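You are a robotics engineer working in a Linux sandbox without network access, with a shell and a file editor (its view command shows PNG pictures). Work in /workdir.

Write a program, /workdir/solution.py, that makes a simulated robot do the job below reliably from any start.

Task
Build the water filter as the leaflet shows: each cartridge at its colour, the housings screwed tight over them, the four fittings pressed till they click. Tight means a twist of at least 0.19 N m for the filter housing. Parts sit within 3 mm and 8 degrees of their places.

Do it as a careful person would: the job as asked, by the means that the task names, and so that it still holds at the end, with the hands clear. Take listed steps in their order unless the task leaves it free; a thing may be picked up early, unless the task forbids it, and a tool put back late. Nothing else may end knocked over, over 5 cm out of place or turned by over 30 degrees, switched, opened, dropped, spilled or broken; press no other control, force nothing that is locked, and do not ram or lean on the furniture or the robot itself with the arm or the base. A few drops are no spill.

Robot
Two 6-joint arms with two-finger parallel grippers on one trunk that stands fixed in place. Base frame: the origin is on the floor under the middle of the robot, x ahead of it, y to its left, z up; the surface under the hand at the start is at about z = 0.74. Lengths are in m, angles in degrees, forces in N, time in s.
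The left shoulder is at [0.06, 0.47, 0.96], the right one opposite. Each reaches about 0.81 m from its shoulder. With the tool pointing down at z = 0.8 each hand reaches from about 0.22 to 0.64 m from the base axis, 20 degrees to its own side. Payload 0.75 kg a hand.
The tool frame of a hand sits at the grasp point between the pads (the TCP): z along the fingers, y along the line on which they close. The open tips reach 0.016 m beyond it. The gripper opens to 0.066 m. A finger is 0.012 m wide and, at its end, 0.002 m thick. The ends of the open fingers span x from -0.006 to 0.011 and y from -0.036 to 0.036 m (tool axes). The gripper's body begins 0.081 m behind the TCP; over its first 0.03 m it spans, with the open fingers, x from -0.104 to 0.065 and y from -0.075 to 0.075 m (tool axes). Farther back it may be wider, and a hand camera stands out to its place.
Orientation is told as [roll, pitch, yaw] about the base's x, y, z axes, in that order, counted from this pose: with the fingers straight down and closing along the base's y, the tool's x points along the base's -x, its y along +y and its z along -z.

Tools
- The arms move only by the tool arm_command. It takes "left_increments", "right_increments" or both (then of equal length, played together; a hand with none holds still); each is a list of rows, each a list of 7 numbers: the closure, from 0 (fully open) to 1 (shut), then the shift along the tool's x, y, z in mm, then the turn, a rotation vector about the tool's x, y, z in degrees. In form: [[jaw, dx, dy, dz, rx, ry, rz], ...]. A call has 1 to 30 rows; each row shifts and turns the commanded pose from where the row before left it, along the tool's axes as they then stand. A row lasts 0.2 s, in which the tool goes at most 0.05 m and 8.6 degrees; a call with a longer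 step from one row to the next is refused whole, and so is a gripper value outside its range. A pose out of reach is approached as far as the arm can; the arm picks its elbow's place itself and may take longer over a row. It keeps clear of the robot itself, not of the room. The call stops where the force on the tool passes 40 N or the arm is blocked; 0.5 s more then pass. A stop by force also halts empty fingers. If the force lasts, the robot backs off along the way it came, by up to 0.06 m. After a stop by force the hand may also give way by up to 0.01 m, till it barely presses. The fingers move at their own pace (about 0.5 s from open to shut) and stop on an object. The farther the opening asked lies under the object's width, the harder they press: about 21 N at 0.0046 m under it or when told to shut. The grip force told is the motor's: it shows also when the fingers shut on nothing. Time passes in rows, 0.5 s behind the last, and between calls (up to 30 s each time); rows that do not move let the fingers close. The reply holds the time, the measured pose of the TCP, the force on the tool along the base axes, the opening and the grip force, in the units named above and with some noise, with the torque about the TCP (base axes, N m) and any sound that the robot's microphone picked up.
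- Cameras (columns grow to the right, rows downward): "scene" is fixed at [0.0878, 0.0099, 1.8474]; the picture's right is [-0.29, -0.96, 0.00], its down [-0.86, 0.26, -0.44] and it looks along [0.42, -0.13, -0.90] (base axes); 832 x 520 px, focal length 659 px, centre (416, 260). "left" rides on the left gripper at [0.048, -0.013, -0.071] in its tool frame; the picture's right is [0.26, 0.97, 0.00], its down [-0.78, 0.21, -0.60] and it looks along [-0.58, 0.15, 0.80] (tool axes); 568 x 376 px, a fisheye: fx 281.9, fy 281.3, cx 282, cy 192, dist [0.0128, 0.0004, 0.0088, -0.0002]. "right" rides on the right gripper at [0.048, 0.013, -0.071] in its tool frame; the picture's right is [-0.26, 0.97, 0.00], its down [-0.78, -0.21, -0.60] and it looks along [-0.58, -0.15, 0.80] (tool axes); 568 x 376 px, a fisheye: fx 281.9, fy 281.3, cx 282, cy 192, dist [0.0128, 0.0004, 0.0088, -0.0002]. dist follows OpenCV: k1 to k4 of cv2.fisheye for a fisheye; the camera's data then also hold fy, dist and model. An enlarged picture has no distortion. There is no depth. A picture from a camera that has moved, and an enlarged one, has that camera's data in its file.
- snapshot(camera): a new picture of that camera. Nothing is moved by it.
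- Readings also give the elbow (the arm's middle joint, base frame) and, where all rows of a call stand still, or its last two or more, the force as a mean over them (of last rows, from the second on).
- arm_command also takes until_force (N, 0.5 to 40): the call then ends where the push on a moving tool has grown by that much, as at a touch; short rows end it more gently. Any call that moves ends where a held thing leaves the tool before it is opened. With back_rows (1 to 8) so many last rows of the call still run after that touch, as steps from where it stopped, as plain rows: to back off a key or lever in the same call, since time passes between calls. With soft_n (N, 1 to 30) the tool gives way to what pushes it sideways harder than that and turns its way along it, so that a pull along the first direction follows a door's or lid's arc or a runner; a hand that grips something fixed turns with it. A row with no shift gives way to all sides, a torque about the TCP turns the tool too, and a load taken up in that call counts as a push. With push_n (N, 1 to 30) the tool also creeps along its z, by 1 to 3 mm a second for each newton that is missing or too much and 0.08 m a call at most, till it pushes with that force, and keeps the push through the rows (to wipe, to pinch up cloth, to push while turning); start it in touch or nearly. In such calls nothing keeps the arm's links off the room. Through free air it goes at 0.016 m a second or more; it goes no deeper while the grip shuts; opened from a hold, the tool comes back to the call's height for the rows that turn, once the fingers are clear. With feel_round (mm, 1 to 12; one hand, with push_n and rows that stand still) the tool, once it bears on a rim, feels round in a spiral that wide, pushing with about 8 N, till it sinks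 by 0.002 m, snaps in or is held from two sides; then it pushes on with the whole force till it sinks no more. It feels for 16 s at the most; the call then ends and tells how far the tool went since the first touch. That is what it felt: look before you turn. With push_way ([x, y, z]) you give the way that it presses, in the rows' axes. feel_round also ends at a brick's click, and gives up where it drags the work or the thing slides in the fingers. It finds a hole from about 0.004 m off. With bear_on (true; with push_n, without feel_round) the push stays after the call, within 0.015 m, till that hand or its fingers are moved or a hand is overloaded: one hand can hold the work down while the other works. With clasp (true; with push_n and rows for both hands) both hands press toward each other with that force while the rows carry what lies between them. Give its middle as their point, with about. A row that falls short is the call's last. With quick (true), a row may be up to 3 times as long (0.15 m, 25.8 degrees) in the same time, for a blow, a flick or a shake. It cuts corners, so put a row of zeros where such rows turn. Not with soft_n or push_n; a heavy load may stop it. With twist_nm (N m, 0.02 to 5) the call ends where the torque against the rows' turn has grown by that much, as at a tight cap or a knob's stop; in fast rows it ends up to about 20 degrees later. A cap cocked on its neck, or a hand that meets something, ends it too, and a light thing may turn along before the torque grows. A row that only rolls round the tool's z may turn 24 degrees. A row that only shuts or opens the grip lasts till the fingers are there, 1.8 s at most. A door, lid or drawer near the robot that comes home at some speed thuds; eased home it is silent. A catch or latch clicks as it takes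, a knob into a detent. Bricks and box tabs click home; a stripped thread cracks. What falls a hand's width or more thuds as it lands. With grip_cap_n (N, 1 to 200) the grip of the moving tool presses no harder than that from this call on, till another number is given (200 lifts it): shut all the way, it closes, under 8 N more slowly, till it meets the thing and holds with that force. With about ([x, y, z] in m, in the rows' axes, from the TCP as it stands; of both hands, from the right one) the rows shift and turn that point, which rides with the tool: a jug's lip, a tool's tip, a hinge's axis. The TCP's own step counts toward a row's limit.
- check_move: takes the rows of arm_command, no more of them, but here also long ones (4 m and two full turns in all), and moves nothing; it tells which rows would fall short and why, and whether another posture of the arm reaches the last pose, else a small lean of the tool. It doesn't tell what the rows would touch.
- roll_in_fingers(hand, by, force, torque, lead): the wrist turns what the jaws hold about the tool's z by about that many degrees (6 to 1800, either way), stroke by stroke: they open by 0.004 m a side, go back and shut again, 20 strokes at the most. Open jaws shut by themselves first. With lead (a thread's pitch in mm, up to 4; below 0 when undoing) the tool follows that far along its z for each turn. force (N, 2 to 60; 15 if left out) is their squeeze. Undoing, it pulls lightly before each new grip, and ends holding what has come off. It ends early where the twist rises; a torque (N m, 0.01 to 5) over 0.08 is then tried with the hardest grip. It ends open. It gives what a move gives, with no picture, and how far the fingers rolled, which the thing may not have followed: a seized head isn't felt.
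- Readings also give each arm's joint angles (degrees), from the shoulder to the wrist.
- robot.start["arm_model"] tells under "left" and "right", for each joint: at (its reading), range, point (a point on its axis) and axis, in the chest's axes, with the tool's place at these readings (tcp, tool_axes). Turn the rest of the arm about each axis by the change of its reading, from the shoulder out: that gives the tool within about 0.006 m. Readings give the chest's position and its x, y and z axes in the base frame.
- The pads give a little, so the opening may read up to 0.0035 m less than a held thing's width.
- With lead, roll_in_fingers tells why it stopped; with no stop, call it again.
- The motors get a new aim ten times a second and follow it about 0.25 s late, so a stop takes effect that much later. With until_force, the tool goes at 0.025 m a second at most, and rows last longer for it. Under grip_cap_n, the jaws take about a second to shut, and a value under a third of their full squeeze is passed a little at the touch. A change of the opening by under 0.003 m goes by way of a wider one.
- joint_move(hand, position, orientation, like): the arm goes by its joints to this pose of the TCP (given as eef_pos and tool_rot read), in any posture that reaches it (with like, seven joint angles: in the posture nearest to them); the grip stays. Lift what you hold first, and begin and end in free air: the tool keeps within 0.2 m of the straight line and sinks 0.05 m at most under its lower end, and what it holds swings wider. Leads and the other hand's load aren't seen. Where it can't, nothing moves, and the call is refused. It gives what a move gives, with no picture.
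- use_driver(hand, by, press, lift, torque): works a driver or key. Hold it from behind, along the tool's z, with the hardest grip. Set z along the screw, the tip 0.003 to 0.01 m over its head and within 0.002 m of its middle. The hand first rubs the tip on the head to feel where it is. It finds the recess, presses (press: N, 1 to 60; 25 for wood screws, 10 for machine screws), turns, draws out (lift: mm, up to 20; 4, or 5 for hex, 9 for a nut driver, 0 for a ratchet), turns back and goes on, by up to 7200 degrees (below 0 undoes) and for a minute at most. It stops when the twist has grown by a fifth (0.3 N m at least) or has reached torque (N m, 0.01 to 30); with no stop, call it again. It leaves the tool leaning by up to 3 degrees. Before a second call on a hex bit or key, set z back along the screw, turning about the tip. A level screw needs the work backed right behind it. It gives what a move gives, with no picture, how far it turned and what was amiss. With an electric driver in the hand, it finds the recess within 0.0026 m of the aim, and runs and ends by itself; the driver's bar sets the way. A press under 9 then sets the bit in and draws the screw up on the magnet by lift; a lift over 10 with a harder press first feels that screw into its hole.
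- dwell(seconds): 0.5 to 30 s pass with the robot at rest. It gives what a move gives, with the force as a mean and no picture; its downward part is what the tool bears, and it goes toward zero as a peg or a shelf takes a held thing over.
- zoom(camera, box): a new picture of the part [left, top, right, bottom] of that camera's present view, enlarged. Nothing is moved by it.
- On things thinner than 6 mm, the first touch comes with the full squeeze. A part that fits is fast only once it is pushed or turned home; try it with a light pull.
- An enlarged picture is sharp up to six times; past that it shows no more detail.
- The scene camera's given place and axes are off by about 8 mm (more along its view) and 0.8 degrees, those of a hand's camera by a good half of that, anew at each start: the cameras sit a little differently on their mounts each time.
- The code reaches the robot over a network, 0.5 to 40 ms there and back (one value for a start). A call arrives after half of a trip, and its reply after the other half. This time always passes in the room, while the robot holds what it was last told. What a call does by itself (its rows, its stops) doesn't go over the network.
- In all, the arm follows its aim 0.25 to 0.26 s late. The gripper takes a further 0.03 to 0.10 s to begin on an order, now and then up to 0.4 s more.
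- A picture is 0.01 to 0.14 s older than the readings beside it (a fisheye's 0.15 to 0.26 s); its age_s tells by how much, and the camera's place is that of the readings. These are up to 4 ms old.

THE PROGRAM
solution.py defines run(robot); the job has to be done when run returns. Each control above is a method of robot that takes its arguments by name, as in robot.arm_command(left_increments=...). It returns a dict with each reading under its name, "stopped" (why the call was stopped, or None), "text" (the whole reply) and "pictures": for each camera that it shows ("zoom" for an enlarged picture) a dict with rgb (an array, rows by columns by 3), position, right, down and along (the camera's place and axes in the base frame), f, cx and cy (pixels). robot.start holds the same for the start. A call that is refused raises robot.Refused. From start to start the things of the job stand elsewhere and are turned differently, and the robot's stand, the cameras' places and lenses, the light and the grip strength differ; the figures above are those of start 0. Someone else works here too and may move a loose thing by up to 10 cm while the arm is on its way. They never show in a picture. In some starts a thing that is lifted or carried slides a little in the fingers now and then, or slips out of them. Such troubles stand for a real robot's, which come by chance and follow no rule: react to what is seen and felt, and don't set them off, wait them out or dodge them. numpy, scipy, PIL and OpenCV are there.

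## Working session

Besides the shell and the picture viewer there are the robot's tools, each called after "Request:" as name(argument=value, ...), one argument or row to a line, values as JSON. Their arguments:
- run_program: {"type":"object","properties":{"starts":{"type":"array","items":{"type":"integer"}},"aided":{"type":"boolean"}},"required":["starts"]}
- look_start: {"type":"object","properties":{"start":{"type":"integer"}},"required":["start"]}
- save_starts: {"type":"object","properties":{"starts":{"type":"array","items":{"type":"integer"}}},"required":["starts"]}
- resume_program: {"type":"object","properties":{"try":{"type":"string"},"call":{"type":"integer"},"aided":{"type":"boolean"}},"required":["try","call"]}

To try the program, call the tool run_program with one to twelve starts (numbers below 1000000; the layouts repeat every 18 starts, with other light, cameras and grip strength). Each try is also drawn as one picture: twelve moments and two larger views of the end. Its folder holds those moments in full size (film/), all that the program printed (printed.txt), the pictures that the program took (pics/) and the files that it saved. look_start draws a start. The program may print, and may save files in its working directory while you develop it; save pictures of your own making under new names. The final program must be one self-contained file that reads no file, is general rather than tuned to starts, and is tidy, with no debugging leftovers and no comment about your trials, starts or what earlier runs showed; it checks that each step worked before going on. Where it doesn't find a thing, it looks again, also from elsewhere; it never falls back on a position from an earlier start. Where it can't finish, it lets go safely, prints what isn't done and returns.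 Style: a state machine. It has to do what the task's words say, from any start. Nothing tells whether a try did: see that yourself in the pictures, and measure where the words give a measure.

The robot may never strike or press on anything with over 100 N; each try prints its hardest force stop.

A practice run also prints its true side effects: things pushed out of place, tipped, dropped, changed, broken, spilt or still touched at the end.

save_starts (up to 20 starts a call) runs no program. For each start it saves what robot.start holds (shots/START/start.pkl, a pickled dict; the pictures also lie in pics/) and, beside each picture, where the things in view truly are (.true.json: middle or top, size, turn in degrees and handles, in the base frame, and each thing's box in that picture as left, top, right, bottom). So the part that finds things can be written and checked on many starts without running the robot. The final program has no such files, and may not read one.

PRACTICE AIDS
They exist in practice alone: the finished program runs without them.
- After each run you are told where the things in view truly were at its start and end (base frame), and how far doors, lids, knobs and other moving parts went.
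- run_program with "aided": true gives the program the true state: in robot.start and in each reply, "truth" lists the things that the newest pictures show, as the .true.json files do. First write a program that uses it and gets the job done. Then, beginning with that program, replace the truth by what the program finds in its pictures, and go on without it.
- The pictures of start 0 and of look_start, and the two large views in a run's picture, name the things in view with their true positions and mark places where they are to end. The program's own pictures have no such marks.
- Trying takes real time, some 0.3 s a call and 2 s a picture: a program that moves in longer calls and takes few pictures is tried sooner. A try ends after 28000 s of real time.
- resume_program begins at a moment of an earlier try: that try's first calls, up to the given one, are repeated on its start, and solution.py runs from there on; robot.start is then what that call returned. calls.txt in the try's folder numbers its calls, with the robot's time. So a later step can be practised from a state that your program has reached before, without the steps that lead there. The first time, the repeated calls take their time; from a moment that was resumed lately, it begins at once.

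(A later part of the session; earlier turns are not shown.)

```bash
cd /workdir; cat src/d_parts.py src/e_belief.py src/f_arm.py
```

```text
# ------------------------------------------------------------------------------------- parts

TABLE = 0.74
BOARD_THICKNESS = 9 * MM
BOSSES = [(-86, 24), (0, 24), (86, 24)]
INLET, VENT, TAP, OUTLET = (-104, -38), (-43, -38), (43, -38), (104, -38)
BASE_HEIGHT = 33.4 * MM
HOLDERS = [(-265.4, -105.6, 16.5), (-213, -105.6, 16.5), (205.1, -105.7, 17)]
STEM = [(0, 3.7), (1.5, 4.9), (12.4, 4.9)]


def base_shape():
    """The origin is the middle of the top; x runs from IN to OUT and y toward the housings."""
    shape = Shape().box((-130, -62, -26.5), (130, 62, 0), tone=1)
    shape.line([(130, -62, -26.5), (-130, -62, -26.5), (-130, 62, -26.5), (130, 62, -26.5), (130, -62, -26.5)])
    for place in BOSSES:
        shape.lathe([(0, 26.7), (1.7, 26.7)], (*place, 0), tone=-1)
        shape.lathe([(0, 23.5), (9.7, 23.5)], (*place, 0))
        shape.lathe([(9.7, 6.3), (21.3, 6.3), (25.7, 3.7)], (*place, 0), tone=-1)
    for place in (INLET, VENT, OUTLET):
        shape.ring((*place, 0), 5.4, tone=-1)
    return shape.lathe([(0, 3.9), (12, 3.9), (14, 2.5)], (*TAP, 0), tone=-1)


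def board_shape():
    """The origin is the middle of the top; the blocks with the holes are on its -y side."""
    shape = Shape().box((-317, -170, -9), (317, 170, 0), tone=0)
    shape.line([(317, -170, -9), (-317, -170, -9), (-317, 170, -9), (317, 170, -9), (317, -170, -9)])
    shape.box((-284.4, -124, 0), (-186.4, -86.5, 16.5), tone=0).box((179.7, -131, 0), (230.7, -80, 17), tone=0)
    for place in HOLDERS:
        shape.ring(place, 5.6, tone=-1)
    return shape


def leaflet_shape():
    """The origin is the middle of the front edge on the table; the sheet leans back toward y."""
    face = [(-210, 0, 1), (210, 0, 1), (210, 141, 264), (-210, 141, 264)]
    return Shape().hull(face + [(-210, 190, 0), (210, 190, 0)]).line(face + face[:1])


def cartridge_shape():
    return Shape().lathe([(0, 19.4), (91.2, 19.4)], creases=(0, 1)).ring((0, 0, 91.2), 8.75).ring((0, 0, 0), 8.75)


def housing_shape():
    shape = Shape().lathe([(0, 27.6), (16, 27.6)], creases=(0, 1))
    shape.lathe([(8, 27), (101, 27), (106.8, 24.4), (110.6, 17.5)], clear=True)
    return shape.lathe([(8, 23.9), (100.8, 23.9), (105.7, 20.6)])


def stopper_shape():
    return Shape().lathe(STEM + [(15.8, 8.2), (26.4, 8.2), (28.8, 7.2)], creases=(5,))


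def knob_shape():
    return Shape().lathe([(0, 12), (1, 13.15), (16.8, 13.15), (19, 11.5)])


def elbow_shape():
    shape = Shape().lathe([(0, 3.8), (1.5, 5), (13.2, 5), (13.2, 9), (37, 9), (38.9, 7.4)])
    return shape.lathe([(0, 7.5), (21.8, 7.5), (21.8, 5.8), (25, 5.8)], (0, 0, 30.1), (1, 0, 0), creases=(2,))


def spout_shape():
    shape = Shape().lathe(STEM + [(12.4, 12.45), (29.7, 12.45), (35, 5.3), (35, 4.5), (79.8, 4.5)])
    arc = [(26 - 26 * np.cos(a), 0, 79.8 + 26 * np.sin(a)) for a in np.arange(9) * np.pi / 8]
    joints = np.array(arc + [(52, 0, 71)])
    for a, b in zip(joints, joints[1:]):
        shape.lathe([(0, 4.5), (norm(b - a), 4.5)], a, b - a)
    del shape.rings[-19:-1]
    return shape


def finger_section(z):
    """Least and greatest x, inner and outer y of a shut finger at this z, in millimetres."""
    back = 16 - z
    return -1 - 0.36 * back, 9 + 0.196 * back, 0.1 * back, 1.7 + 0.441 * back


def finger_edges(gap):
    """The edges of the fingers that a hand camera sees clearly, in the tool frame."""
    (x0, x1, y0, y1), (u0, u1, v0, v1) = finger_section(16), finger_section(-34)
    chains = [[(u0, v0, -34), (x0, y0, 16), (x1, y0, 16)], [(x1, y1, 16), (u1, v1, -34)],
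              [(-8.9, v0, -34), (2.7, 1.75, -1.8), (9, v0, -34)]]
    shape = Shape()
    for side in (1, -1):
        for chain in chains:
            shape.line((np.array(chain) + (0, gap / MM / 2, 0)) * (1, side, 1))
    return shape


def finger_bodies(gap):
    shape = Shape()
    corners = [(x, y, z) for z in (16, -55) for x in finger_section(z)[:2] for y in finger_section(z)[2:]]
    for side in (1, -1):
        shape.hull((np.array(corners) + (0, gap / MM / 2, 0)) * (1, side, 1))
    return shape


def gripper_balls(gap):
    """Centres and radii of balls that fill the hand, in the tool frame, and the room each needs."""
    balls = []
    for z in (15, 9, 1, -9, -21, -35, -50, -68):
        x0, x1, y0, y1 = finger_section(max(z, -55))
        radius = (y1 - y0) / 2
        balls += [(x, side * (gap / MM / 2 + y0 + radius), z, radius, min(1 + (15 - z) / 12, 4))
                  for x in np.linspace(x0 + 0.7 * radius, x1 - 0.7 * radius, 3) for side in (1, -1)]
    balls += [(x, y, -93, 15, 5) for x in (8, -24) for y in (-62, -31, 0, 31, 62)]
    balls += [(x, side * y, z, r, 5) for x, y, z, r in ((52, 12, -79, 17), (-98, 8, -106, 21), (-78, 8, -116, 21)) for side in (1, -1)]
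    balls += [(32, 0, -92, 16, 5), (-52, 0, -115, 20, 5), (-10, 0, -127, 42, 5), (0, 0, -165, 38, 8), (0, 0, -205, 42, 8)]
    balls = np.array(balls) * MM
    return balls[:, :3], balls[:, 3], balls[:, 4]


# ------------------------------------------------------------------------------------ belief

class Belief:
    """One Gaussian over the errors of all poses and calibrations, updated from picture fits."""

    SIZE = 160

    def __init__(self):
        self.covariance = np.zeros((self.SIZE, self.SIZE))
        self.members, self.used = [], 0

    def enrol(self, member, count):
        self.members.append(member)
        self.used += count
        return slice(self.used - count, self.used)

    def fade(self, slots, share, doubt):
        """Keeps this share of the errors in the slots and adds new, independent doubt."""
        self.covariance[slots] *= share
        self.covariance[:, slots] *= share
        self.covariance[slots, slots] += doubt @ doubt.T

    def update(self, jacobian, prior, twist, information):
        """Takes in a fitted twist, which already weighs the picture against the prior."""
        link = self.covariance @ jacobian.T
        step = link @ np.linalg.solve(prior, twist)
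        self.covariance -= link @ information @ np.linalg.solve(np.eye(6) + prior @ information, link.T)
        self.covariance = (self.covariance + self.covariance.T) / 2
        self.correct(step)

    def observe(self, row, miss, doubt):
        """Takes in that one quantity, with this row of the Jacobian, is greater by so much."""
        link = self.covariance @ row
        variance = row @ link + doubt ** 2
        self.covariance -= np.outer(link, link) / variance
        self.correct(link * miss / variance)

    def correct(self, step):
        for member in self.members:
            member.correct(step[member.slots])

    def redefine(self, slots, jacobian):
        change = np.eye(self.SIZE)
        change[slots] = jacobian
        self.covariance = change @ self.covariance @ change.T


class Body:
    """Something with an uncertain pose in the frame of its parent, or of the robot."""

    def __init__(self, belief, local, doubt, parent=None, pivot=(0, 0, 0)):
        self.belief, self.slots, self.pivot = belief, belief.enrol(self, 6), np.array(pivot, float)
        self.put(local, doubt, parent)

    def put(self, local, doubt, parent=None):
        self.local, self.parent = local, parent
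        self.belief.fade(self.slots, 0.0, doubt)

    def pass_to(self, parent):
        """From now on it moves with this parent; what is known of its pose is kept."""
        local, middle = self.pose, self.middle
        jacobian = self.jacobian(middle)
        if parent is not None:
            local = inverse(parent.pose) @ local
            jacobian = twist_map(middle, middle, parent.pose[:3, :3].T) @ (jacobian - parent.jacobian(middle))
        self.belief.redefine(self.slots, jacobian)
        self.local, self.parent = local, parent

    def loosen(self, doubt):
        self.belief.fade(self.slots, 1.0, doubt)

    @property
    def pose(self):
        return self.local if self.parent is None else self.parent.pose @ self.local

    @property
    def middle(self):
        return apply(self.pose, self.pivot)

    def jacobian(self, point):
        """The body's twist about the point, per unit of each error."""
        jacobian = np.zeros((6, Belief.SIZE)) if self.parent is None else self.parent.jacobian(point)
        axes = np.eye(3) if self.parent is None else self.parent.pose[:3, :3]
        jacobian[:, self.slots] += twist_map(self.middle, point, axes)
        return jacobian

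    def correct(self, step):
        self.local = moved(self.local, step, apply(self.local, self.pivot))


class Camera(Body):
    white = np.full(3, 230.0)       # how it shows the top of the filter base


# -------------------------------------------------------------------------------------- arms

SHOULDERS = {"left": np.array([0.06, 0.47, 0.96]), "right": np.array([0.06, -0.47, 0.96])}
UPPER_ARM, UPPER_ARM_BEND = np.hypot(0.05955, 0.3), np.arctan2(0.05955, 0.3)
FOREARM, HAND = 0.3, 0.2
WRIST_TO_TOOL = np.array([[0, 0, 1.0], [0, 1, 0], [-1, 0, 0]])
TOOL_DOWN = np.diag([-1.0, 1, -1])
JOINT_LOW = np.array([-100, -60, 22, -125, 14, -165]) * DEG
JOINT_HIGH = np.array([100, 69, 160, 125, 120, 165]) * DEG
FRICTION = np.array([[0.13, 0.42, 0.42, 0.16, 0.17, 0.18], [0, 0.78, 0, 0, 0, 0]]) * DEG       # at rest, and per unit of load
SAG = np.array([0, -1.37, -0.6, -4, -1, 0]) * DEG
STIFFNESS = np.array([165.0, 230, 280, 60, 170, 11])          # N m per radian
OPEN = 0.066


def chain(shoulder, angles):
    """The tool pose at these joint angles, and each joint's axis and a point on it."""
    waist = rot_z(angles[0])
    elbow = shoulder + waist @ rot_y(angles[1] + UPPER_ARM_BEND) @ (UP * UPPER_ARM)
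    forearm = waist @ rot_y(angles[1] + angles[2] - np.pi / 2)
    wrist = elbow + forearm[:, 0] * FOREARM
    hand = forearm @ rot_x(angles[3]) @ rot_y(angles[4])
    tool = hand @ rot_x(angles[5]) @ WRIST_TO_TOOL
    axes = np.array([UP, waist[:, 1], waist[:, 1], forearm[:, 0], hand[:, 1], hand[:, 0]])
    return frame(tool, wrist + tool[:, 2] * HAND), axes, np.array([shoulder, shoulder, elbow, wrist, wrist, wrist])


def joint_angles(shoulder, poses):
    """Joint angles for tool poses, with the elbow up and the wrist bent forward."""
    tool = poses[..., :3, :3]
    x, y, z = np.moveaxis(poses[..., :3, 3] - tool[..., 2] * HAND - shoulder, -1, 0)
    waist, out = np.arctan2(y, x), np.hypot(x, y)
    span = np.hypot(out, z)
    rise = np.arctan2(z, out) + np.arccos(np.clip((UPPER_ARM ** 2 + span ** 2 - FOREARM ** 2) / (2 * UPPER_ARM * span), -1, 1))
    pitch = np.arctan2(UPPER_ARM * np.sin(rise) - z, out - UPPER_ARM * np.cos(rise))
    ahead = np.stack([np.cos(waist) * np.cos(pitch), np.sin(waist) * np.cos(pitch), -np.sin(pitch)], -1)
    left = np.stack([-np.sin(waist), np.cos(waist), 0 * waist], -1)
    wrist = np.stack([ahead, left, np.cross(ahead, left)], -2) @ tool @ WRIST_TO_TOOL.T
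    lift = np.pi / 2 - rise - UPPER_ARM_BEND
    return np.stack([waist, lift, pitch + np.pi / 2 - lift, np.arctan2(wrist[..., 1, 0], -wrist[..., 2, 0]),
                     np.arccos(np.clip(wrist[..., 0, 0], -1, 1)), np.arctan2(wrist[..., 0, 1], wrist[..., 0, 2])], -1)


def joint_margin(angles):
    return np.minimum(angles - JOINT_LOW, JOINT_HIGH - angles).min(-1)


def play(angles):
    """The least and the greatest lead of the motors' aim at which the joints stay at these angles."""
    tool, axes, places = chain(np.zeros(3), angles)
    masses = np.array([places[2], places[3], apply(tool, (0, 0, -0.1))])
    shares = np.array([[1, 0.6, 1]] * 2 + [[0, 0.6, 1]] + [[0, 0, 1]] * 3)
    loads = np.sum(shares * np.sum(np.cross(UP, masses - places[:, None]) * axes[:, None], -1), 1)
    return SAG * loads + np.outer((-1, 1), FRICTION[0] + FRICTION[1] * np.abs(loads))


class Arm:
    """One arm: its calibration, and motion that makes up for the friction in its joints."""

    CALIBRATION = np.diag([*(np.array([0.8, 0.6, 0.5, 2, 1.5, 2]) * DEG), *[2.5 * MM] * 3])
    SLACK = spread(0.5 * MM, tilt=0.15 * DEG)

    def __init__(self, robot, belief, side):
        self.robot, self.belief, self.side = robot, belief, side
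        self.errors = np.zeros(15)      # joint offsets, shift of the shoulder, unexplained twist
        self.slots = belief.enrol(self, 15)
        self.slack_slots = slice(self.slots.start + 9, self.slots.stop)
        belief.fade(slice(self.slots.start, self.slack_slots.start), 0.0, self.CALIBRATION)
        belief.fade(self.slack_slots, 0.0, self.SLACK)
        self.trim = np.zeros((2, 6))    # what the joints' play differs from the usual near this posture
        self.jaw, self.held, self.readings = 0.0, None, None
        self.calibrated = self.clicked = False
        self.take(robot.start)
        self.aim = self.readings                # what the motors were last told
        self.aim_known = False
        self.lens = robot.start["pictures"][side]
        self.mount = inverse(self.read_pose(robot.start)) @ camera_pose(self.lens)
        doubt = twist_map(np.zeros(3), np.zeros(3), self.mount[:3, :3]) @ spread(2.7 * MM, 4.5 * MM, 0.3 * DEG)
        self.camera = Camera(belief, self.mount, doubt, self)

    # -- where the tool is

    def read_pose(self, reply):
        turn = Rotation.from_euler("xyz", reply[self.side + "_tool_rot"], degrees=True).as_matrix()
        return frame(turn @ TOOL_DOWN, reply[self.side + "_eef_pos"])

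    def take(self, reply):
        self.reply, self.gap = reply, reply[self.side + "_finger_gap"]
        for line in reply["text"].splitlines():
            for sound in re.findall("snap|click|pop", line) if line.startswith("heard") else []:
                self.clicked = sound != "pop"
        self.note(self.read_pose(reply))

    def note(self, read_pose):
        readings = joint_angles(SHOULDERS[self.side], read_pose)
        if self.readings is not None:
            share = np.exp(-norm(wrap(readings - self.readings)) / 0.8)
            self.errors[9:] *= share
            self.trim *= share
            self.belief.fade(self.slack_slots, share, self.SLACK * np.sqrt(1 - share ** 2))
        self.readings = readings

    @property
    def shoulder(self):
        return SHOULDERS[self.side] + self.errors[6:9]

    @property
    def angles(self):
        return self.readings + self.errors[:6]

    @property
    def pose(self):
        return self.tool_at(self.angles)

    def tool_at(self, angles):
        pose = chain(self.shoulder, angles)[0]
        return moved(pose, self.errors[9:], pose[:3, 3])

    def solve(self, pose):
        return joint_angles(self.shoulder, moved(pose, -self.errors[9:], pose[:3, 3]))

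    def joint_twists(self, point):
        _, axes, places = chain(self.shoulder, self.angles)
        return np.vstack([np.cross(axes, point - places).T, axes.T])

    def jacobian(self, point):
        jacobian = np.zeros((6, Belief.SIZE))
        slack = twist_map(self.pose[:3, 3], point, np.eye(3))
        jacobian[:, self.slots] = np.hstack([self.joint_twists(point), np.eye(6, 3), slack])
        return jacobian

    def correct(self, step):
        self.errors += step

    @property
    def force(self):
        return np.array(self.reply[self.side + "_contact_force"])

    @property
    def twist(self):
        """The torque that resists a turn about the tool's z."""
        return -self.pose[:3, 2] @ self.reply[self.side + "_wrist_torque"]

    # -- motion

    def reset_aim(self):
        """Rows only shift the motors' aim; this sets it outright."""
        aim = self.readings + play(self.readings).mean(0)
        pose = chain(SHOULDERS[self.side], aim)[0]
        turn = Rotation.from_matrix(pose[:3, :3] @ TOOL_DOWN).as_euler("xyz", degrees=True)
        try:
            self.take(self.robot.joint_move(hand=self.side, position=pose[:3, 3].tolist(), orientation=turn.tolist(),
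                                            like=list(self.reply[self.side + "_joint angles"])))
        except self.robot.Refused:
            return
        self.aim_known = not self.reply["stopped"]
        self.aim = aim if self.aim_known else self.readings

    def command(self, aims, rest=0, **options):
        """Leads the motors' aim through these joint readings.  False: it was stopped or fell short."""
        stations = [self.aim]
        for goal in aims:
            change = np.abs(goal - stations[-1])
            if change[:5].any():
                samples = [chain(self.shoulder, angles)[0] for angles in np.linspace(stations[-1], goal, 7)]
                strides = [np.max(np.divide(gap_between(a, b), (0.044, 8 * DEG))) for a, b in zip(samples, samples[1:])]
                count = int(max(6 * max(strides), change.max() / (11 * DEG))) + 1
            else:
                count = int(change[5] / (23 * DEG)) + 1
            stations += list(np.linspace(stations[-1], goal, count + 1)[1:])
        stations += stations[-1:] * rest
        poses = [chain(SHOULDERS[self.side], angles)[0] for angles in stations]
        steps = [inverse(a) @ b for a, b in zip(poses, poses[1:])]
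        rows = [[self.jaw, *np.round([*step[:3, 3] / MM, *rotvec(step[:3, :3]) / DEG], 6).tolist()] for step in steps]
        for first in range(0, len(rows), 30):
            self.take(self.robot.arm_command(**{self.side + "_increments": rows[first:first + 30]}, **options))
            if self.reply["stopped"] or "out of reach" in self.reply["text"]:
                self.aim, self.aim_known = self.readings, False
                return False
            self.aim = stations[min(first + 30, len(rows))]
        return True

    def lead_for(self, force, point):
        """How far the aim must lead the joints for the tool to exert this force at this point."""
        return self.joint_twists(point)[:3].T @ force / STIFFNESS

    def follow(self, path, rest=0, careful=False, load=np.zeros(6), **options):
        """Moves through true joint angles; careful takes up the joints' play before it starts."""
        here, aims = self.readings, []
        low, high = np.sort(play(here) + self.trim, 0) + load
        side = np.clip((self.aim - here - low) / np.maximum(high - low, 1e-6), 0, 1)
        for goal in np.array(path) - self.errors[:6]:
            side = np.where(np.abs(goal - here) > 0.05 * DEG, goal > here, side)
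            low, high = np.sort(play(goal) + self.trim, 0) + load
            lead = low + side * (high - low)
            if careful and not aims and np.abs(here + lead - self.aim).max() > 0.4 * DEG:
                aims.append(here + lead)
            aims.append(goal + lead)
            here = goal
        return self.command(aims, rest, **options)

    def line(self, goal, step=0.02, rest=0, free=True, **options):
        """Moves straight to the pose, about this far in each row; in free air, it learns from the miss."""
        start, angles, end = self.pose, self.angles, self.solve(goal)
        distance, angle = gap_between(start, goal)
        count = int(max(distance / step, angle / (6 * DEG))) + 1
        arrived = self.follow([self.solve(blend(start, goal, (k + 1) / count)) for k in range(count)], rest, True, **options)
        if arrived and free:
            ways = np.where(np.abs(end - angles) > 0.05 * DEG, np.sign(end - angles), 0)
            short = np.clip(end - self.angles, -0.4 * DEG, 0.4 * DEG) * np.abs(ways)
            self.trim += short * np.where([ways < 0, ways > 0], 0.75, 0.35)
        return arrived

    def settle(self, goal, tolerance, point=(0, 0, 0), tries=3):
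        """Corrects the pose until this point of the tool is within the tolerance."""
        for _ in range(tries):
            if norm(apply(self.pose, point) - apply(goal, point)) < tolerance or not self.line(goal, rest=1):
                break

    def roll(self, angle, **options):
        return self.command([self.aim + np.eye(6)[5] * angle], **options)

    def grip(self, opening, **options):
        self.jaw = float(np.clip(1 - opening / OPEN, 0, 1))
        self.command([], rest=1, **options)

    def push(self, force, point, rows=3, rest=0):
        """Leans on what the tool touches, with this force at this point and no torque."""
        lead, band = self.lead_for(force, point), play(self.readings)
        way = self.lead_for(unit(force) * 25, point)
        goal = self.readings + lead + np.clip(band.mean(0) + way, *band)
        return self.command(np.linspace(self.aim, goal, rows + 1)[1:], rest)

    # -- seeing

    def shape(self):
        """The arm's links and hand, roughly, as they hide things from the scene camera."""
        tool, _, places = chain(self.shoulder, self.angles)
        shape = Shape().hull(np.vstack([apply(tool, gripper_balls(self.gap)[0]) + 0.02 * way for way in (*np.eye(3), *-np.eye(3))]) / MM)
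        for a, b in zip(places[1:4] / MM, np.array([*places[2:4], apply(tool, (0, 0, -0.1))]) / MM):
            shape.lathe([(-40, 55), (norm(b - a) + 20, 55)], a, b - a)
        return shape

    def look(self, points, least=0.2):
        """An enlarged picture from the hand camera that takes in these points."""
        local = apply(inverse(self.camera.pose), points)
        flat = np.clip(local[:, :2] / np.maximum(local[:, 2:], 0.01), (-1.3, -0.75), (1.3, 0.75))
        (u, v), half = (flat.min(0) + flat.max(0)) / 2, max(np.ptp(flat, axis=0).max() / 2, least)
        ends = np.array([(u - half, v), (u + half, v)])
        ends *= (self.lens["f"] * np.arctan(norm(ends)) / np.maximum(norm(ends), 1e-9))[:, None]
        height, width = self.lens["rgb"].shape[:2]
        left, right = np.clip(ends[:, 0] + self.lens["cx"], 0, width).tolist()
        middle = float(np.clip(ends[:, 1].mean() + self.lens["cy"], 12, height - 12))
        picture = self.robot.zoom(camera=self.side, box=[left, middle - 10, right, middle + 10])["pictures"]["zoom"]
        self.note(camera_pose(picture) @ inverse(self.mount))
        return View(picture, self.camera)
```

```bash
cd /workdir; cat src/g_world.py
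```

```text
# ------------------------------------------------------------------------------------- world

STANDING, UPSIDE_DOWN = np.eye(3), rot_x(np.pi)
LYING, LYING_OVER = rot_x(np.pi / 2), rot_x(-np.pi / 2)
UNSEEN = Shape().box((200, -800, 740), (950, 500, 880))       # where things may stand
TRUNK = Shape().box((-200, -620, 500), (195, 620, 838))


@dataclass(eq=False)
class Kind:
    name: str
    shape: Shape
    middle: tuple               # a point near its centre, in millimetres
    rests: tuple                # the ways in which it can rest on a level surface, and their odds
    round: bool = True
    colour: tuple = None        # the usual colour as View.colours gives it, and the tolerance
    probes: tuple = ()          # heights on its axis where it shows this colour
    roughness: float = 0.15     # how far its edges may lie from the model's, in millimetres
    support: float = 0.5        # how much of its outline a picture must bear out


def cartridge_kind(name, colour, tolerance):
    return Kind(name, cartridge_shape(), (0, 0, 45.6), ((STANDING, 0), (LYING, -0.08)),
                colour=(colour, tolerance), probes=(15, 35, 55))


FINGERS = Kind("fingers", finger_bodies(0), (0, 0, 0), ())
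BASE = Kind("filter base", base_shape(), (0, 0, 0), ((STANDING, 0),), False)
BOARD = Kind("board", board_shape(), (0, 0, 0), ((STANDING, 0),), False, roughness=0.5, support=0.45)
LEAFLET = Kind("leaflet", leaflet_shape(), (0, 70, 132), ((STANDING, 0),), False, roughness=3.0, support=0.35)
SEDIMENT = cartridge_kind("sediment cartridge", (-0.3, 0.07, -0.2), (0.5, 0.09, 0.16))
CARBON = cartridge_kind("carbon cartridge", (-1.55, 0, 0), (0.85, 0.18, 0.25))
FINE = cartridge_kind("fine cartridge", (-1.0, -0.4, 0.5), (0.8, 0.25, 0.25))
HOUSING = Kind("housing", housing_shape(), (0, 0, 55.5), ((STANDING, 0), (LYING, -0.03), (UPSIDE_DOWN, -0.2)),
               colour=((-0.75, -0.17, 0.07), (0.5, 0.15, 0.17)), probes=(45, 60, 75, 90), support=0.45)
STOPPER = Kind("vent stopper", stopper_shape(), (0, 0, 19), ((STANDING, 0), (LYING, -0.08), (UPSIDE_DOWN, -0.15)),
               colour=((-1.0, 0.85, -0.1), (0.9, 0.35, 0.4)), probes=(18, 22, 26), roughness=0.3, support=0.55)
KNOB = Kind("tap knob", knob_shape(), (0, 0, 9.5), ((STANDING, 0), (LYING, -0.2)),
            colour=((-1.4, 0, 0), (0.85, 0.18, 0.25)), probes=(5, 10, 15), roughness=0.3, support=0.6)
ELBOW = Kind("inlet elbow", elbow_shape(), (4, 0, 24), ((LYING, 0), (LYING_OVER, 0), (UPSIDE_DOWN, -0.25)), False,
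             colour=((-0.8, 0.01, 0), (0.7, 0.13, 0.2)), probes=(16, 24, 32), roughness=0.3, support=0.6)
SPOUT = Kind("spout", spout_shape(), (15, 0, 55), ((rot_x(1.67), 0), (rot_x(-1.67), 0)), False,
             roughness=0.5, support=0.5)


class Thing(Body):
    """A thing in the room.  Its parent is the arm that holds it or the base that it sits in."""

    def __init__(self, belief, kind, parent=None):
        super().__init__(belief, np.eye(4), spread(0), parent, np.array(kind.middle) * MM)
        self.kind, self.shape, self.known = kind, kind.shape, False
        self.radius = norm(self.shape.points - self.pivot).max()

    @property
    def points(self):
        return apply(self.pose, self.shape.points)

    def distance(self, points):
        return self.shape.distance(apply(inverse(self.pose), points))


@dataclass
class Lead:
    """A place where a picture may show a thing."""
    view: View
    rest: np.ndarray        # the pose in which the thing would rest there
    doubt: np.ndarray
    match: Match
    odds: float

    @property
    def merit(self):
        return self.match.merit + self.odds


class World:
    """What is known of the room, and how pictures add to it."""

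    AREA = np.array([(0.2, -0.75), (0.95, 0.45)])

    def __init__(self, robot):
        self.robot, self.belief = robot, Belief()
        self.arms = [Arm(robot, self.belief, side) for side in ("right", "left")]
        self.lens = robot.start["pictures"]["scene"]
        self.camera = Camera(self.belief, camera_pose(self.lens), spread(8 * MM, 12 * MM, 0.8 * DEG))
        kinds = BOARD, BASE, LEAFLET, FINE, CARBON, SEDIMENT, HOUSING, HOUSING, HOUSING, STOPPER, KNOB, ELBOW, SPOUT
        self.things = [Thing(self.belief, kind) for kind in kinds]
        self.board, self.base, self.leaflet, *self.parts = self.things
        self.fingers = {arm: Thing(self.belief, FINGERS, arm) for arm in self.arms}
        self.clothes = Shape()
        self.mirages = []       # kinds and places that the scene camera showed and a hand camera did not

    def known(self, *left_out):
        return [thing for thing in self.things if thing.known and thing not in left_out]

    def level(self, points):
        """The height of the table, the board, its blocks or the base under each point."""
        height = np.full(points.shape[:-1], TABLE)
        for thing, top in ((self.board, TABLE + BOARD_THICKNESS), (self.base, TABLE + BOARD_THICKNESS + BASE_HEIGHT)):
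            local = apply(inverse(thing.pose), points)
            for corners in thing.shape.points[:8 * len(thing.shape.hulls) * thing.known].reshape(-1, 8, 3):
                low, high = corners.min(0), corners.max(0)
                height[np.all((local[..., :2] > low[:2]) & (local[..., :2] < high[:2]), -1)] = top + high[2]
        return height

    def ground(self, thing):
        """Takes in that a loose part rests on what is under it."""
        points = thing.points
        levels = self.level(points[:, None] + circle(UP, 4)[0] * 4 * MM)
        surely, perhaps = points[:, 2] - levels.min(1), points[:, 2] - levels.max(1)
        gaps = surely if surely.min() < 0 else perhaps
        if surely.min() < 0 or 0 < perhaps.min() < 8 * MM:
            self.belief.observe(thing.jacobian(points[gaps.argmin()])[2], -gaps.min(), 0.7 * MM)

    # -- pictures of the scene camera

    def scene_pixels(self, points):
        local = apply(inverse(self.camera.pose), points)
        return local[:, :2] / local[:, 2:] * self.lens["f"] + (self.lens["cx"], self.lens["cy"])

    def scene_zoom(self, corner, size):
        return self.robot.zoom(camera="scene", box=[*corner.tolist(), *(corner + size).tolist()])["pictures"]["zoom"]

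    def close_up(self, points):
        """An enlarged picture from the scene camera that takes in these points."""
        whole, pixels = np.array(self.lens["rgb"].shape[1::-1]), self.scene_pixels(points)
        size = whole * np.clip(np.max((np.ptp(pixels, axis=0) + 12) / whole), 1 / 6, 1)
        corner = np.clip((pixels.min(0) + pixels.max(0) - size) / 2, 0, whole - size)
        return View(self.scene_zoom(corner, size), self.camera)

    def overview(self):
        """The scene camera's whole view, pieced together at twice its size."""
        half = np.array(self.lens["rgb"].shape[1::-1]) / 2
        tiles = [[self.scene_zoom(half * (column, row), half) for column in (0, 1)] for row in (0, 1)]
        rgb = np.vstack([np.hstack([tile["rgb"] for tile in row]) for row in tiles])
        return View({**tiles[0][0], "rgb": rgb}, self.camera)

    # -- measuring

    def members(self, thing):
        """The shapes by which to fit a thing; while it is lost, what sits on it counts as well."""
        riders = [other for other in self.things if other.parent is thing and not thing.known]
        return [(thing.shape, np.eye(4))] + [(other.shape, other.local) for other in riders]

    def fitter(self, view, thing):
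        view.pose = view.camera.pose
        hiders = [(other.shape, other.pose, 1 * MM) for other in self.known(thing, self.board)
                  if other.parent is not thing or thing.known]
        for arm in self.arms:
            if arm.camera is view.camera:
                hiders.append((finger_bodies(arm.gap), arm.pose, 1 * MM))
            elif view.camera is self.camera:
                hiders.append((arm.shape(), np.eye(4), 0))
        return Fitter(view, self.members(thing), thing.pivot, hiders, thing.kind.roughness * MM)

    def measure(self, view, thing, effort=1.0, start=None, fitter=None):
        """Fits the thing near where it is believed to be.  None: too little of it is in view."""
        fitter = fitter or self.fitter(view, thing)
        pivot = thing.middle
        jacobian = thing.jacobian(pivot) - view.camera.jacobian(pivot)
        prior = jacobian @ self.belief.covariance @ jacobian.T + spread(0.15 * MM, tilt=0.05 * DEG) ** 2
        doubt = np.linalg.cholesky(prior)
        if len(fitter.outline(thing.pose)[0]) < 20:
            return None
        match = fitter.fit(thing.pose, doubt, effort) if start is None else fitter.refine(start, thing.pose, doubt, (3, 2))
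        if match.support < thing.kind.support or match.strain > 6.5:
            return False
        self.belief.update(jacobian, prior, twist_between(thing.pose, match.pose, pivot), match.information)
        return True

    def track(self, view, thing, doubts):
        """Measures the thing, allowing for ever greater movement until it is found."""
        fitter, kept = self.fitter(view, thing), self.belief.covariance.copy()
        for number, doubt in enumerate(doubts):
            thing.loosen(doubt)
            seen = self.measure(view, thing, 1 + number, fitter=fitter)
            if seen:
                if thing in self.parts and thing.parent is None:
                    self.ground(thing)
                return True
            self.belief.covariance = kept.copy()
            if seen is None:
                return None
        return False

    def is_there(self, view, thing):
        """Whether the picture bears out the thing's place.  None: too little of it is in view."""
        fitter = self.fitter(view, thing)
        whole = len(Fitter(view, fitter.members, thing.pivot).outline(thing.pose, border=None)[0])
        match = fitter.refine(thing.pose, thing.pose, spread(2 * MM, tilt=0.002 / thing.radius), (5, 3, 2))
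        return None if match.count < max(0.6 * whole, 12) else match.support > 0.8 * thing.kind.support

    def refresh(self):
        """Forgets the places of things that the scene camera no longer shows there."""
        loose = [thing for thing in self.known(self.board, self.leaflet) if thing.parent is None]
        view = self.close_up(np.vstack([thing.points for thing in loose]))
        for thing in loose:
            if self.is_there(view, thing) is False and self.is_there(self.close_up(thing.points), thing) is False:
                thing.known = False

    def take_white(self, view):
        """Notes how this camera shows the white top of the base."""
        top = apply(self.base.pose, np.array([(x, -16, 0) for x in range(-120, 121, 10)]) * MM)
        pixels = view.project(top)
        x, y = pixels[view.contains(pixels)].astype(int).T
        if len(x) > 5:
            view.camera.white = np.percentile(view.rgb[y, x], 75, axis=0)

    # -- finding

    def has_colour(self, view, kind, points):
        mean, tolerance = kind.colour
        return np.all(np.abs(view.colours(view.project(points)) - mean) < tolerance, -1)

    def places(self, view, thing, rest, step, near):
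        """Where the thing's middle might be if it rests in this way."""
        kind = thing.kind
        low, high = self.AREA if near is None else (near[:2] - 0.13, near[:2] + 0.13)
        x, y = np.meshgrid(*(np.arange(a, b, step) for a, b in zip(low, high + (0.12 * (kind is LEAFLET), 0))))
        places = np.column_stack([x.ravel(), y.ravel(), 0 * x.ravel()])
        ground = {BASE: TABLE + BOARD_THICKNESS + BASE_HEIGHT - 26.5 * MM, BOARD: TABLE, LEAFLET: TABLE}
        foot = 0.45 * np.ptp(thing.shape.points[:, 1]) * np.vstack([np.eye(2, 3), -np.eye(2, 3)])
        level = ground[kind] if kind in ground else np.sort(self.level(places[:, None] + foot), 1)[:, 1:3].mean(1)
        places[:, 2] = level - ((thing.shape.points - thing.pivot) @ rest[2]).min()
        places = places[view.contains(view.project(places)) & ((places - view.eye) @ view.pose[:3, 2] > 0.05)]
        if kind.colour:
            places = places[self.has_colour(view, kind, places)]
        if thing in self.parts and len(places):
            places = places[view.is_busy(places, min(thing.radius, 0.035)) & (self.clothes.distance(places) > -0.02)]
            for other in self.known(thing, self.board):
                if other.kind is not HOUSING:
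                    back = inverse(other.pose)
                    places = places[~other.shape.hides(apply(back, view.eye), apply(back, places), -2 * MM)]
        return places

    def sweep(self, view, thing, rest, places, step):
        """Rough poses at which the thing's outline lies on edges of the picture, best first."""
        fitter, found = Fitter(view, self.members(thing), thing.pivot), []
        if thing.kind.round and abs(rest[2, 2]) > 0.99:
            mains, turns = [0.0], [0.0]
        else:
            mains = [-np.pi / 2] if thing.kind in (BOARD, LEAFLET) else np.arange(6) * np.pi / 3
            count = int(np.ceil(np.pi / 3 * thing.radius / (1.5 * step)))
            turns = (np.arange(count) - (count - 1) / 2) * np.pi / 3 / count
        size = np.median(norm(places - view.eye)) * (0.2 if thing in self.parts else 0.13)
        cells = np.floor((places - places.min(0))[:, :2] / size) @ (1, 1000)
        for cell in np.unique(cells):
            group = places[cells == cell]
            centre = group[norm(group - group.mean(0)).argmin()]
            for main in mains:
                found += fitter.slide(frame(rot_z(main) @ rest, centre) @ shift(-thing.pivot), group, turns, step)
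        return sorted(found, key=lambda entry: -entry[0])

    def rest_doubt(self, thing, pose, across, yaw):
        """The doubt about a thing that rests on something, given that about its place and turn."""
        if thing not in self.parts:
            return spread(across, *{BASE: (2 * MM, 0.7 * DEG), BOARD: (0.5 * MM, 0.1 * DEG), LEAFLET: (6 * MM, DEG)}[thing.kind], yaw)
        uneven = np.ptp(self.level(apply(pose, thing.pivot + 1.15 * (thing.shape.points - thing.pivot)))) > 0
        if abs(pose[2, 2]) < 0.99 or not thing.kind.round:
            return spread(across, (5 if uneven else 1.5) * MM, (10 if uneven else 6) * DEG, yaw)
        return spread(across, (5 if uneven else 1) * MM, (8 if uneven and thing.kind is KNOB else 0.7) * DEG, DEG)

    def try_out(self, view, thing, rough, step, count, odds):
        """Fits the thing at the best few of the rough poses."""
        fitter, tried, leads = self.fitter(view, thing), [], []
        for score, pose in rough[:120]:
            fresh = all(np.any(np.array(gap_between(pose, other)) > (2 * step, 0.5)) for other in tried)
            if len(tried) < count and score > 0.55 * rough[0][0] and fresh and self.has_room(thing, pose):
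                tried.append(pose)
                doubt = self.rest_doubt(thing, pose, step, step / thing.radius)
                doubt += spread(0) if thing in self.parts else spread(0, 10 * MM, 0.7 * DEG, 0)
                match = fitter.fit(pose, doubt, 0.15, 1)
                hidden = 1 - match.count / max(len(Fitter(view, fitter.members, thing.pivot).outline(match.pose, border=None)[0]), 1)
                if match.count >= 12 and self.looks_like(view, thing.kind, match.pose):
                    leads.append(Lead(view, pose, doubt, match, odds - hidden ** 2 * (thing in self.parts)))
        return leads

    def look_closer(self, thing, lead, pictures):
        points = apply(lead.match.pose, thing.shape.points)
        shown = [view for view in pictures if view.contains(view.project(points), 20).all()]
        pictures += [] if shown else [self.close_up(points)]
        view = shown[0] if shown else pictures[-1]
        match = self.fitter(view, thing).refine(lead.match.pose, lead.rest, lead.doubt, (8, 5, 3, 2))
        return Lead(view, lead.rest, lead.doubt, match, lead.odds)

    def propped(self, thing, lead):
        """Leads for a small part that leans on something, near another lead."""
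        step, rough = 2 * MM, []
        grid = np.array([(x, y, 0) for x in range(-5, 6) for y in range(-5, 6)]) * step
        for tilt in np.arange(25, 130, 22) * DEG:
            for spin in [0.0] if thing.kind.round else np.arange(12) * np.pi / 6:
                rest = rot_x(tilt) @ rot_z(spin)
                middle = apply(lead.match.pose, thing.pivot)
                height = self.level(middle[None])[0] - ((thing.shape.points - thing.pivot) @ rest[2]).min()
                rough += self.sweep(lead.view, thing, rest, lead.view.on_level(lead.view.project(middle), height) + grid, step)[:3]
        return self.try_out(lead.view, thing, sorted(rough, key=lambda entry: -entry[0]), step, 5, -0.05)

    def find(self, view, thing, near=None):
        """Looks for the thing all over the picture, or near a place."""
        thing.known, kind, leads = False, thing.kind, []
        step = 0.004 + 0.03 * thing.radius
        for number, (rest, odds) in enumerate(kind.rests):
            if (kind, number) not in view.sweeps:
                places = self.places(view, thing, rest, step, near)
                view.sweeps[kind, number] = self.sweep(view, thing, rest, places, step) if len(places) else []
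            leads += self.try_out(view, thing, view.sweeps[kind, number], step, 3 if odds else 5, odds)
        for lead in leads if view.camera is self.camera else []:
            middle = apply(lead.match.pose, thing.pivot)
            lead.odds -= 0.1 * sum(other is kind and norm(place - middle) < 0.012 for other, place in self.mirages)
        leads.sort(key=lambda lead: -lead.merit)
        leads = [lead for lead in leads[:4] if lead.merit > max(0.6 * kind.support, 0.75 * leads[0].merit)]
        if view.camera is self.camera and thing in self.parts:
            pictures = []
            leads = sorted((self.look_closer(thing, lead, pictures) for lead in leads), key=lambda lead: -lead.merit)
        if leads and thing.radius < 0.03 and leads[0].merit < 0.76:
            leads += self.propped(thing, leads[0])
        best = max(leads, key=lambda lead: lead.merit, default=None)
        if best and best.merit > kind.support - 0.05:
            thing.put(best.rest, self.rest_doubt(thing, best.rest, 0.05, 0.2))
            thing.known = bool(self.measure(best.view, thing, start=best.match.pose))
            if thing.known and thing in self.parts:
                self.ground(thing)
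        return thing.known

    def has_room(self, thing, pose):
        core = apply(pose, thing.pivot + 0.6 * (thing.shape.points[::5] - thing.pivot))
        return thing not in self.parts or all(other.distance(core).min() > 0 for other in self.known(thing, self.board, self.leaflet))

    def looks_like(self, view, kind, pose):
        return not kind.colour or self.has_colour(view, kind, apply(pose, np.outer(kind.probes, UP) * MM)).mean() > 0.5

    def find_clothes(self, view):
        """Takes large patches of strong colour on the table for heaps of cloth."""
        cell = 0.005
        x, y = np.meshgrid(np.arange(0.1, 1.0, cell), np.arange(-0.95, 0.65, cell))
        ground = np.dstack([x, y, 0 * x + TABLE + 0.03])
        pixels = view.project(ground)
        strong = (norm(view.colours(pixels)[..., 1:]) > 0.55) & view.contains(pixels)
        strong = cv2.morphologyEx(np.uint8(strong), cv2.MORPH_CLOSE, np.ones((3, 3)))
        strong = cv2.morphologyEx(strong, cv2.MORPH_OPEN, cv2.getStructuringElement(cv2.MORPH_ELLIPSE, (13, 13)))
        count, labels = cv2.connectedComponents(cv2.erode(strong, np.ones((5, 5))))
        self.clothes = Shape()
        for label in range(1, count):
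            patch = ground[labels == label][:, :2]
            rim = patch[(patch @ circle(UP, 10)[0][:, :2].T).argmax(0)]
            crown = (rim + patch.mean(0)) / 2
            corners = [(*xy, z) for ring, z in ((rim, TABLE), (rim, TABLE + 0.03), (crown, TABLE + 0.085)) for xy in ring]
            self.clothes.hull(np.array(corners) / MM)

    def survey(self):
        """Looks with the scene camera for everything whose place isn't known."""
        view = self.overview()
        for thing in self.things:
            if not thing.known and self.find(view, thing) and thing is self.base:
                self.take_white(view)
                self.find_clothes(view)
```

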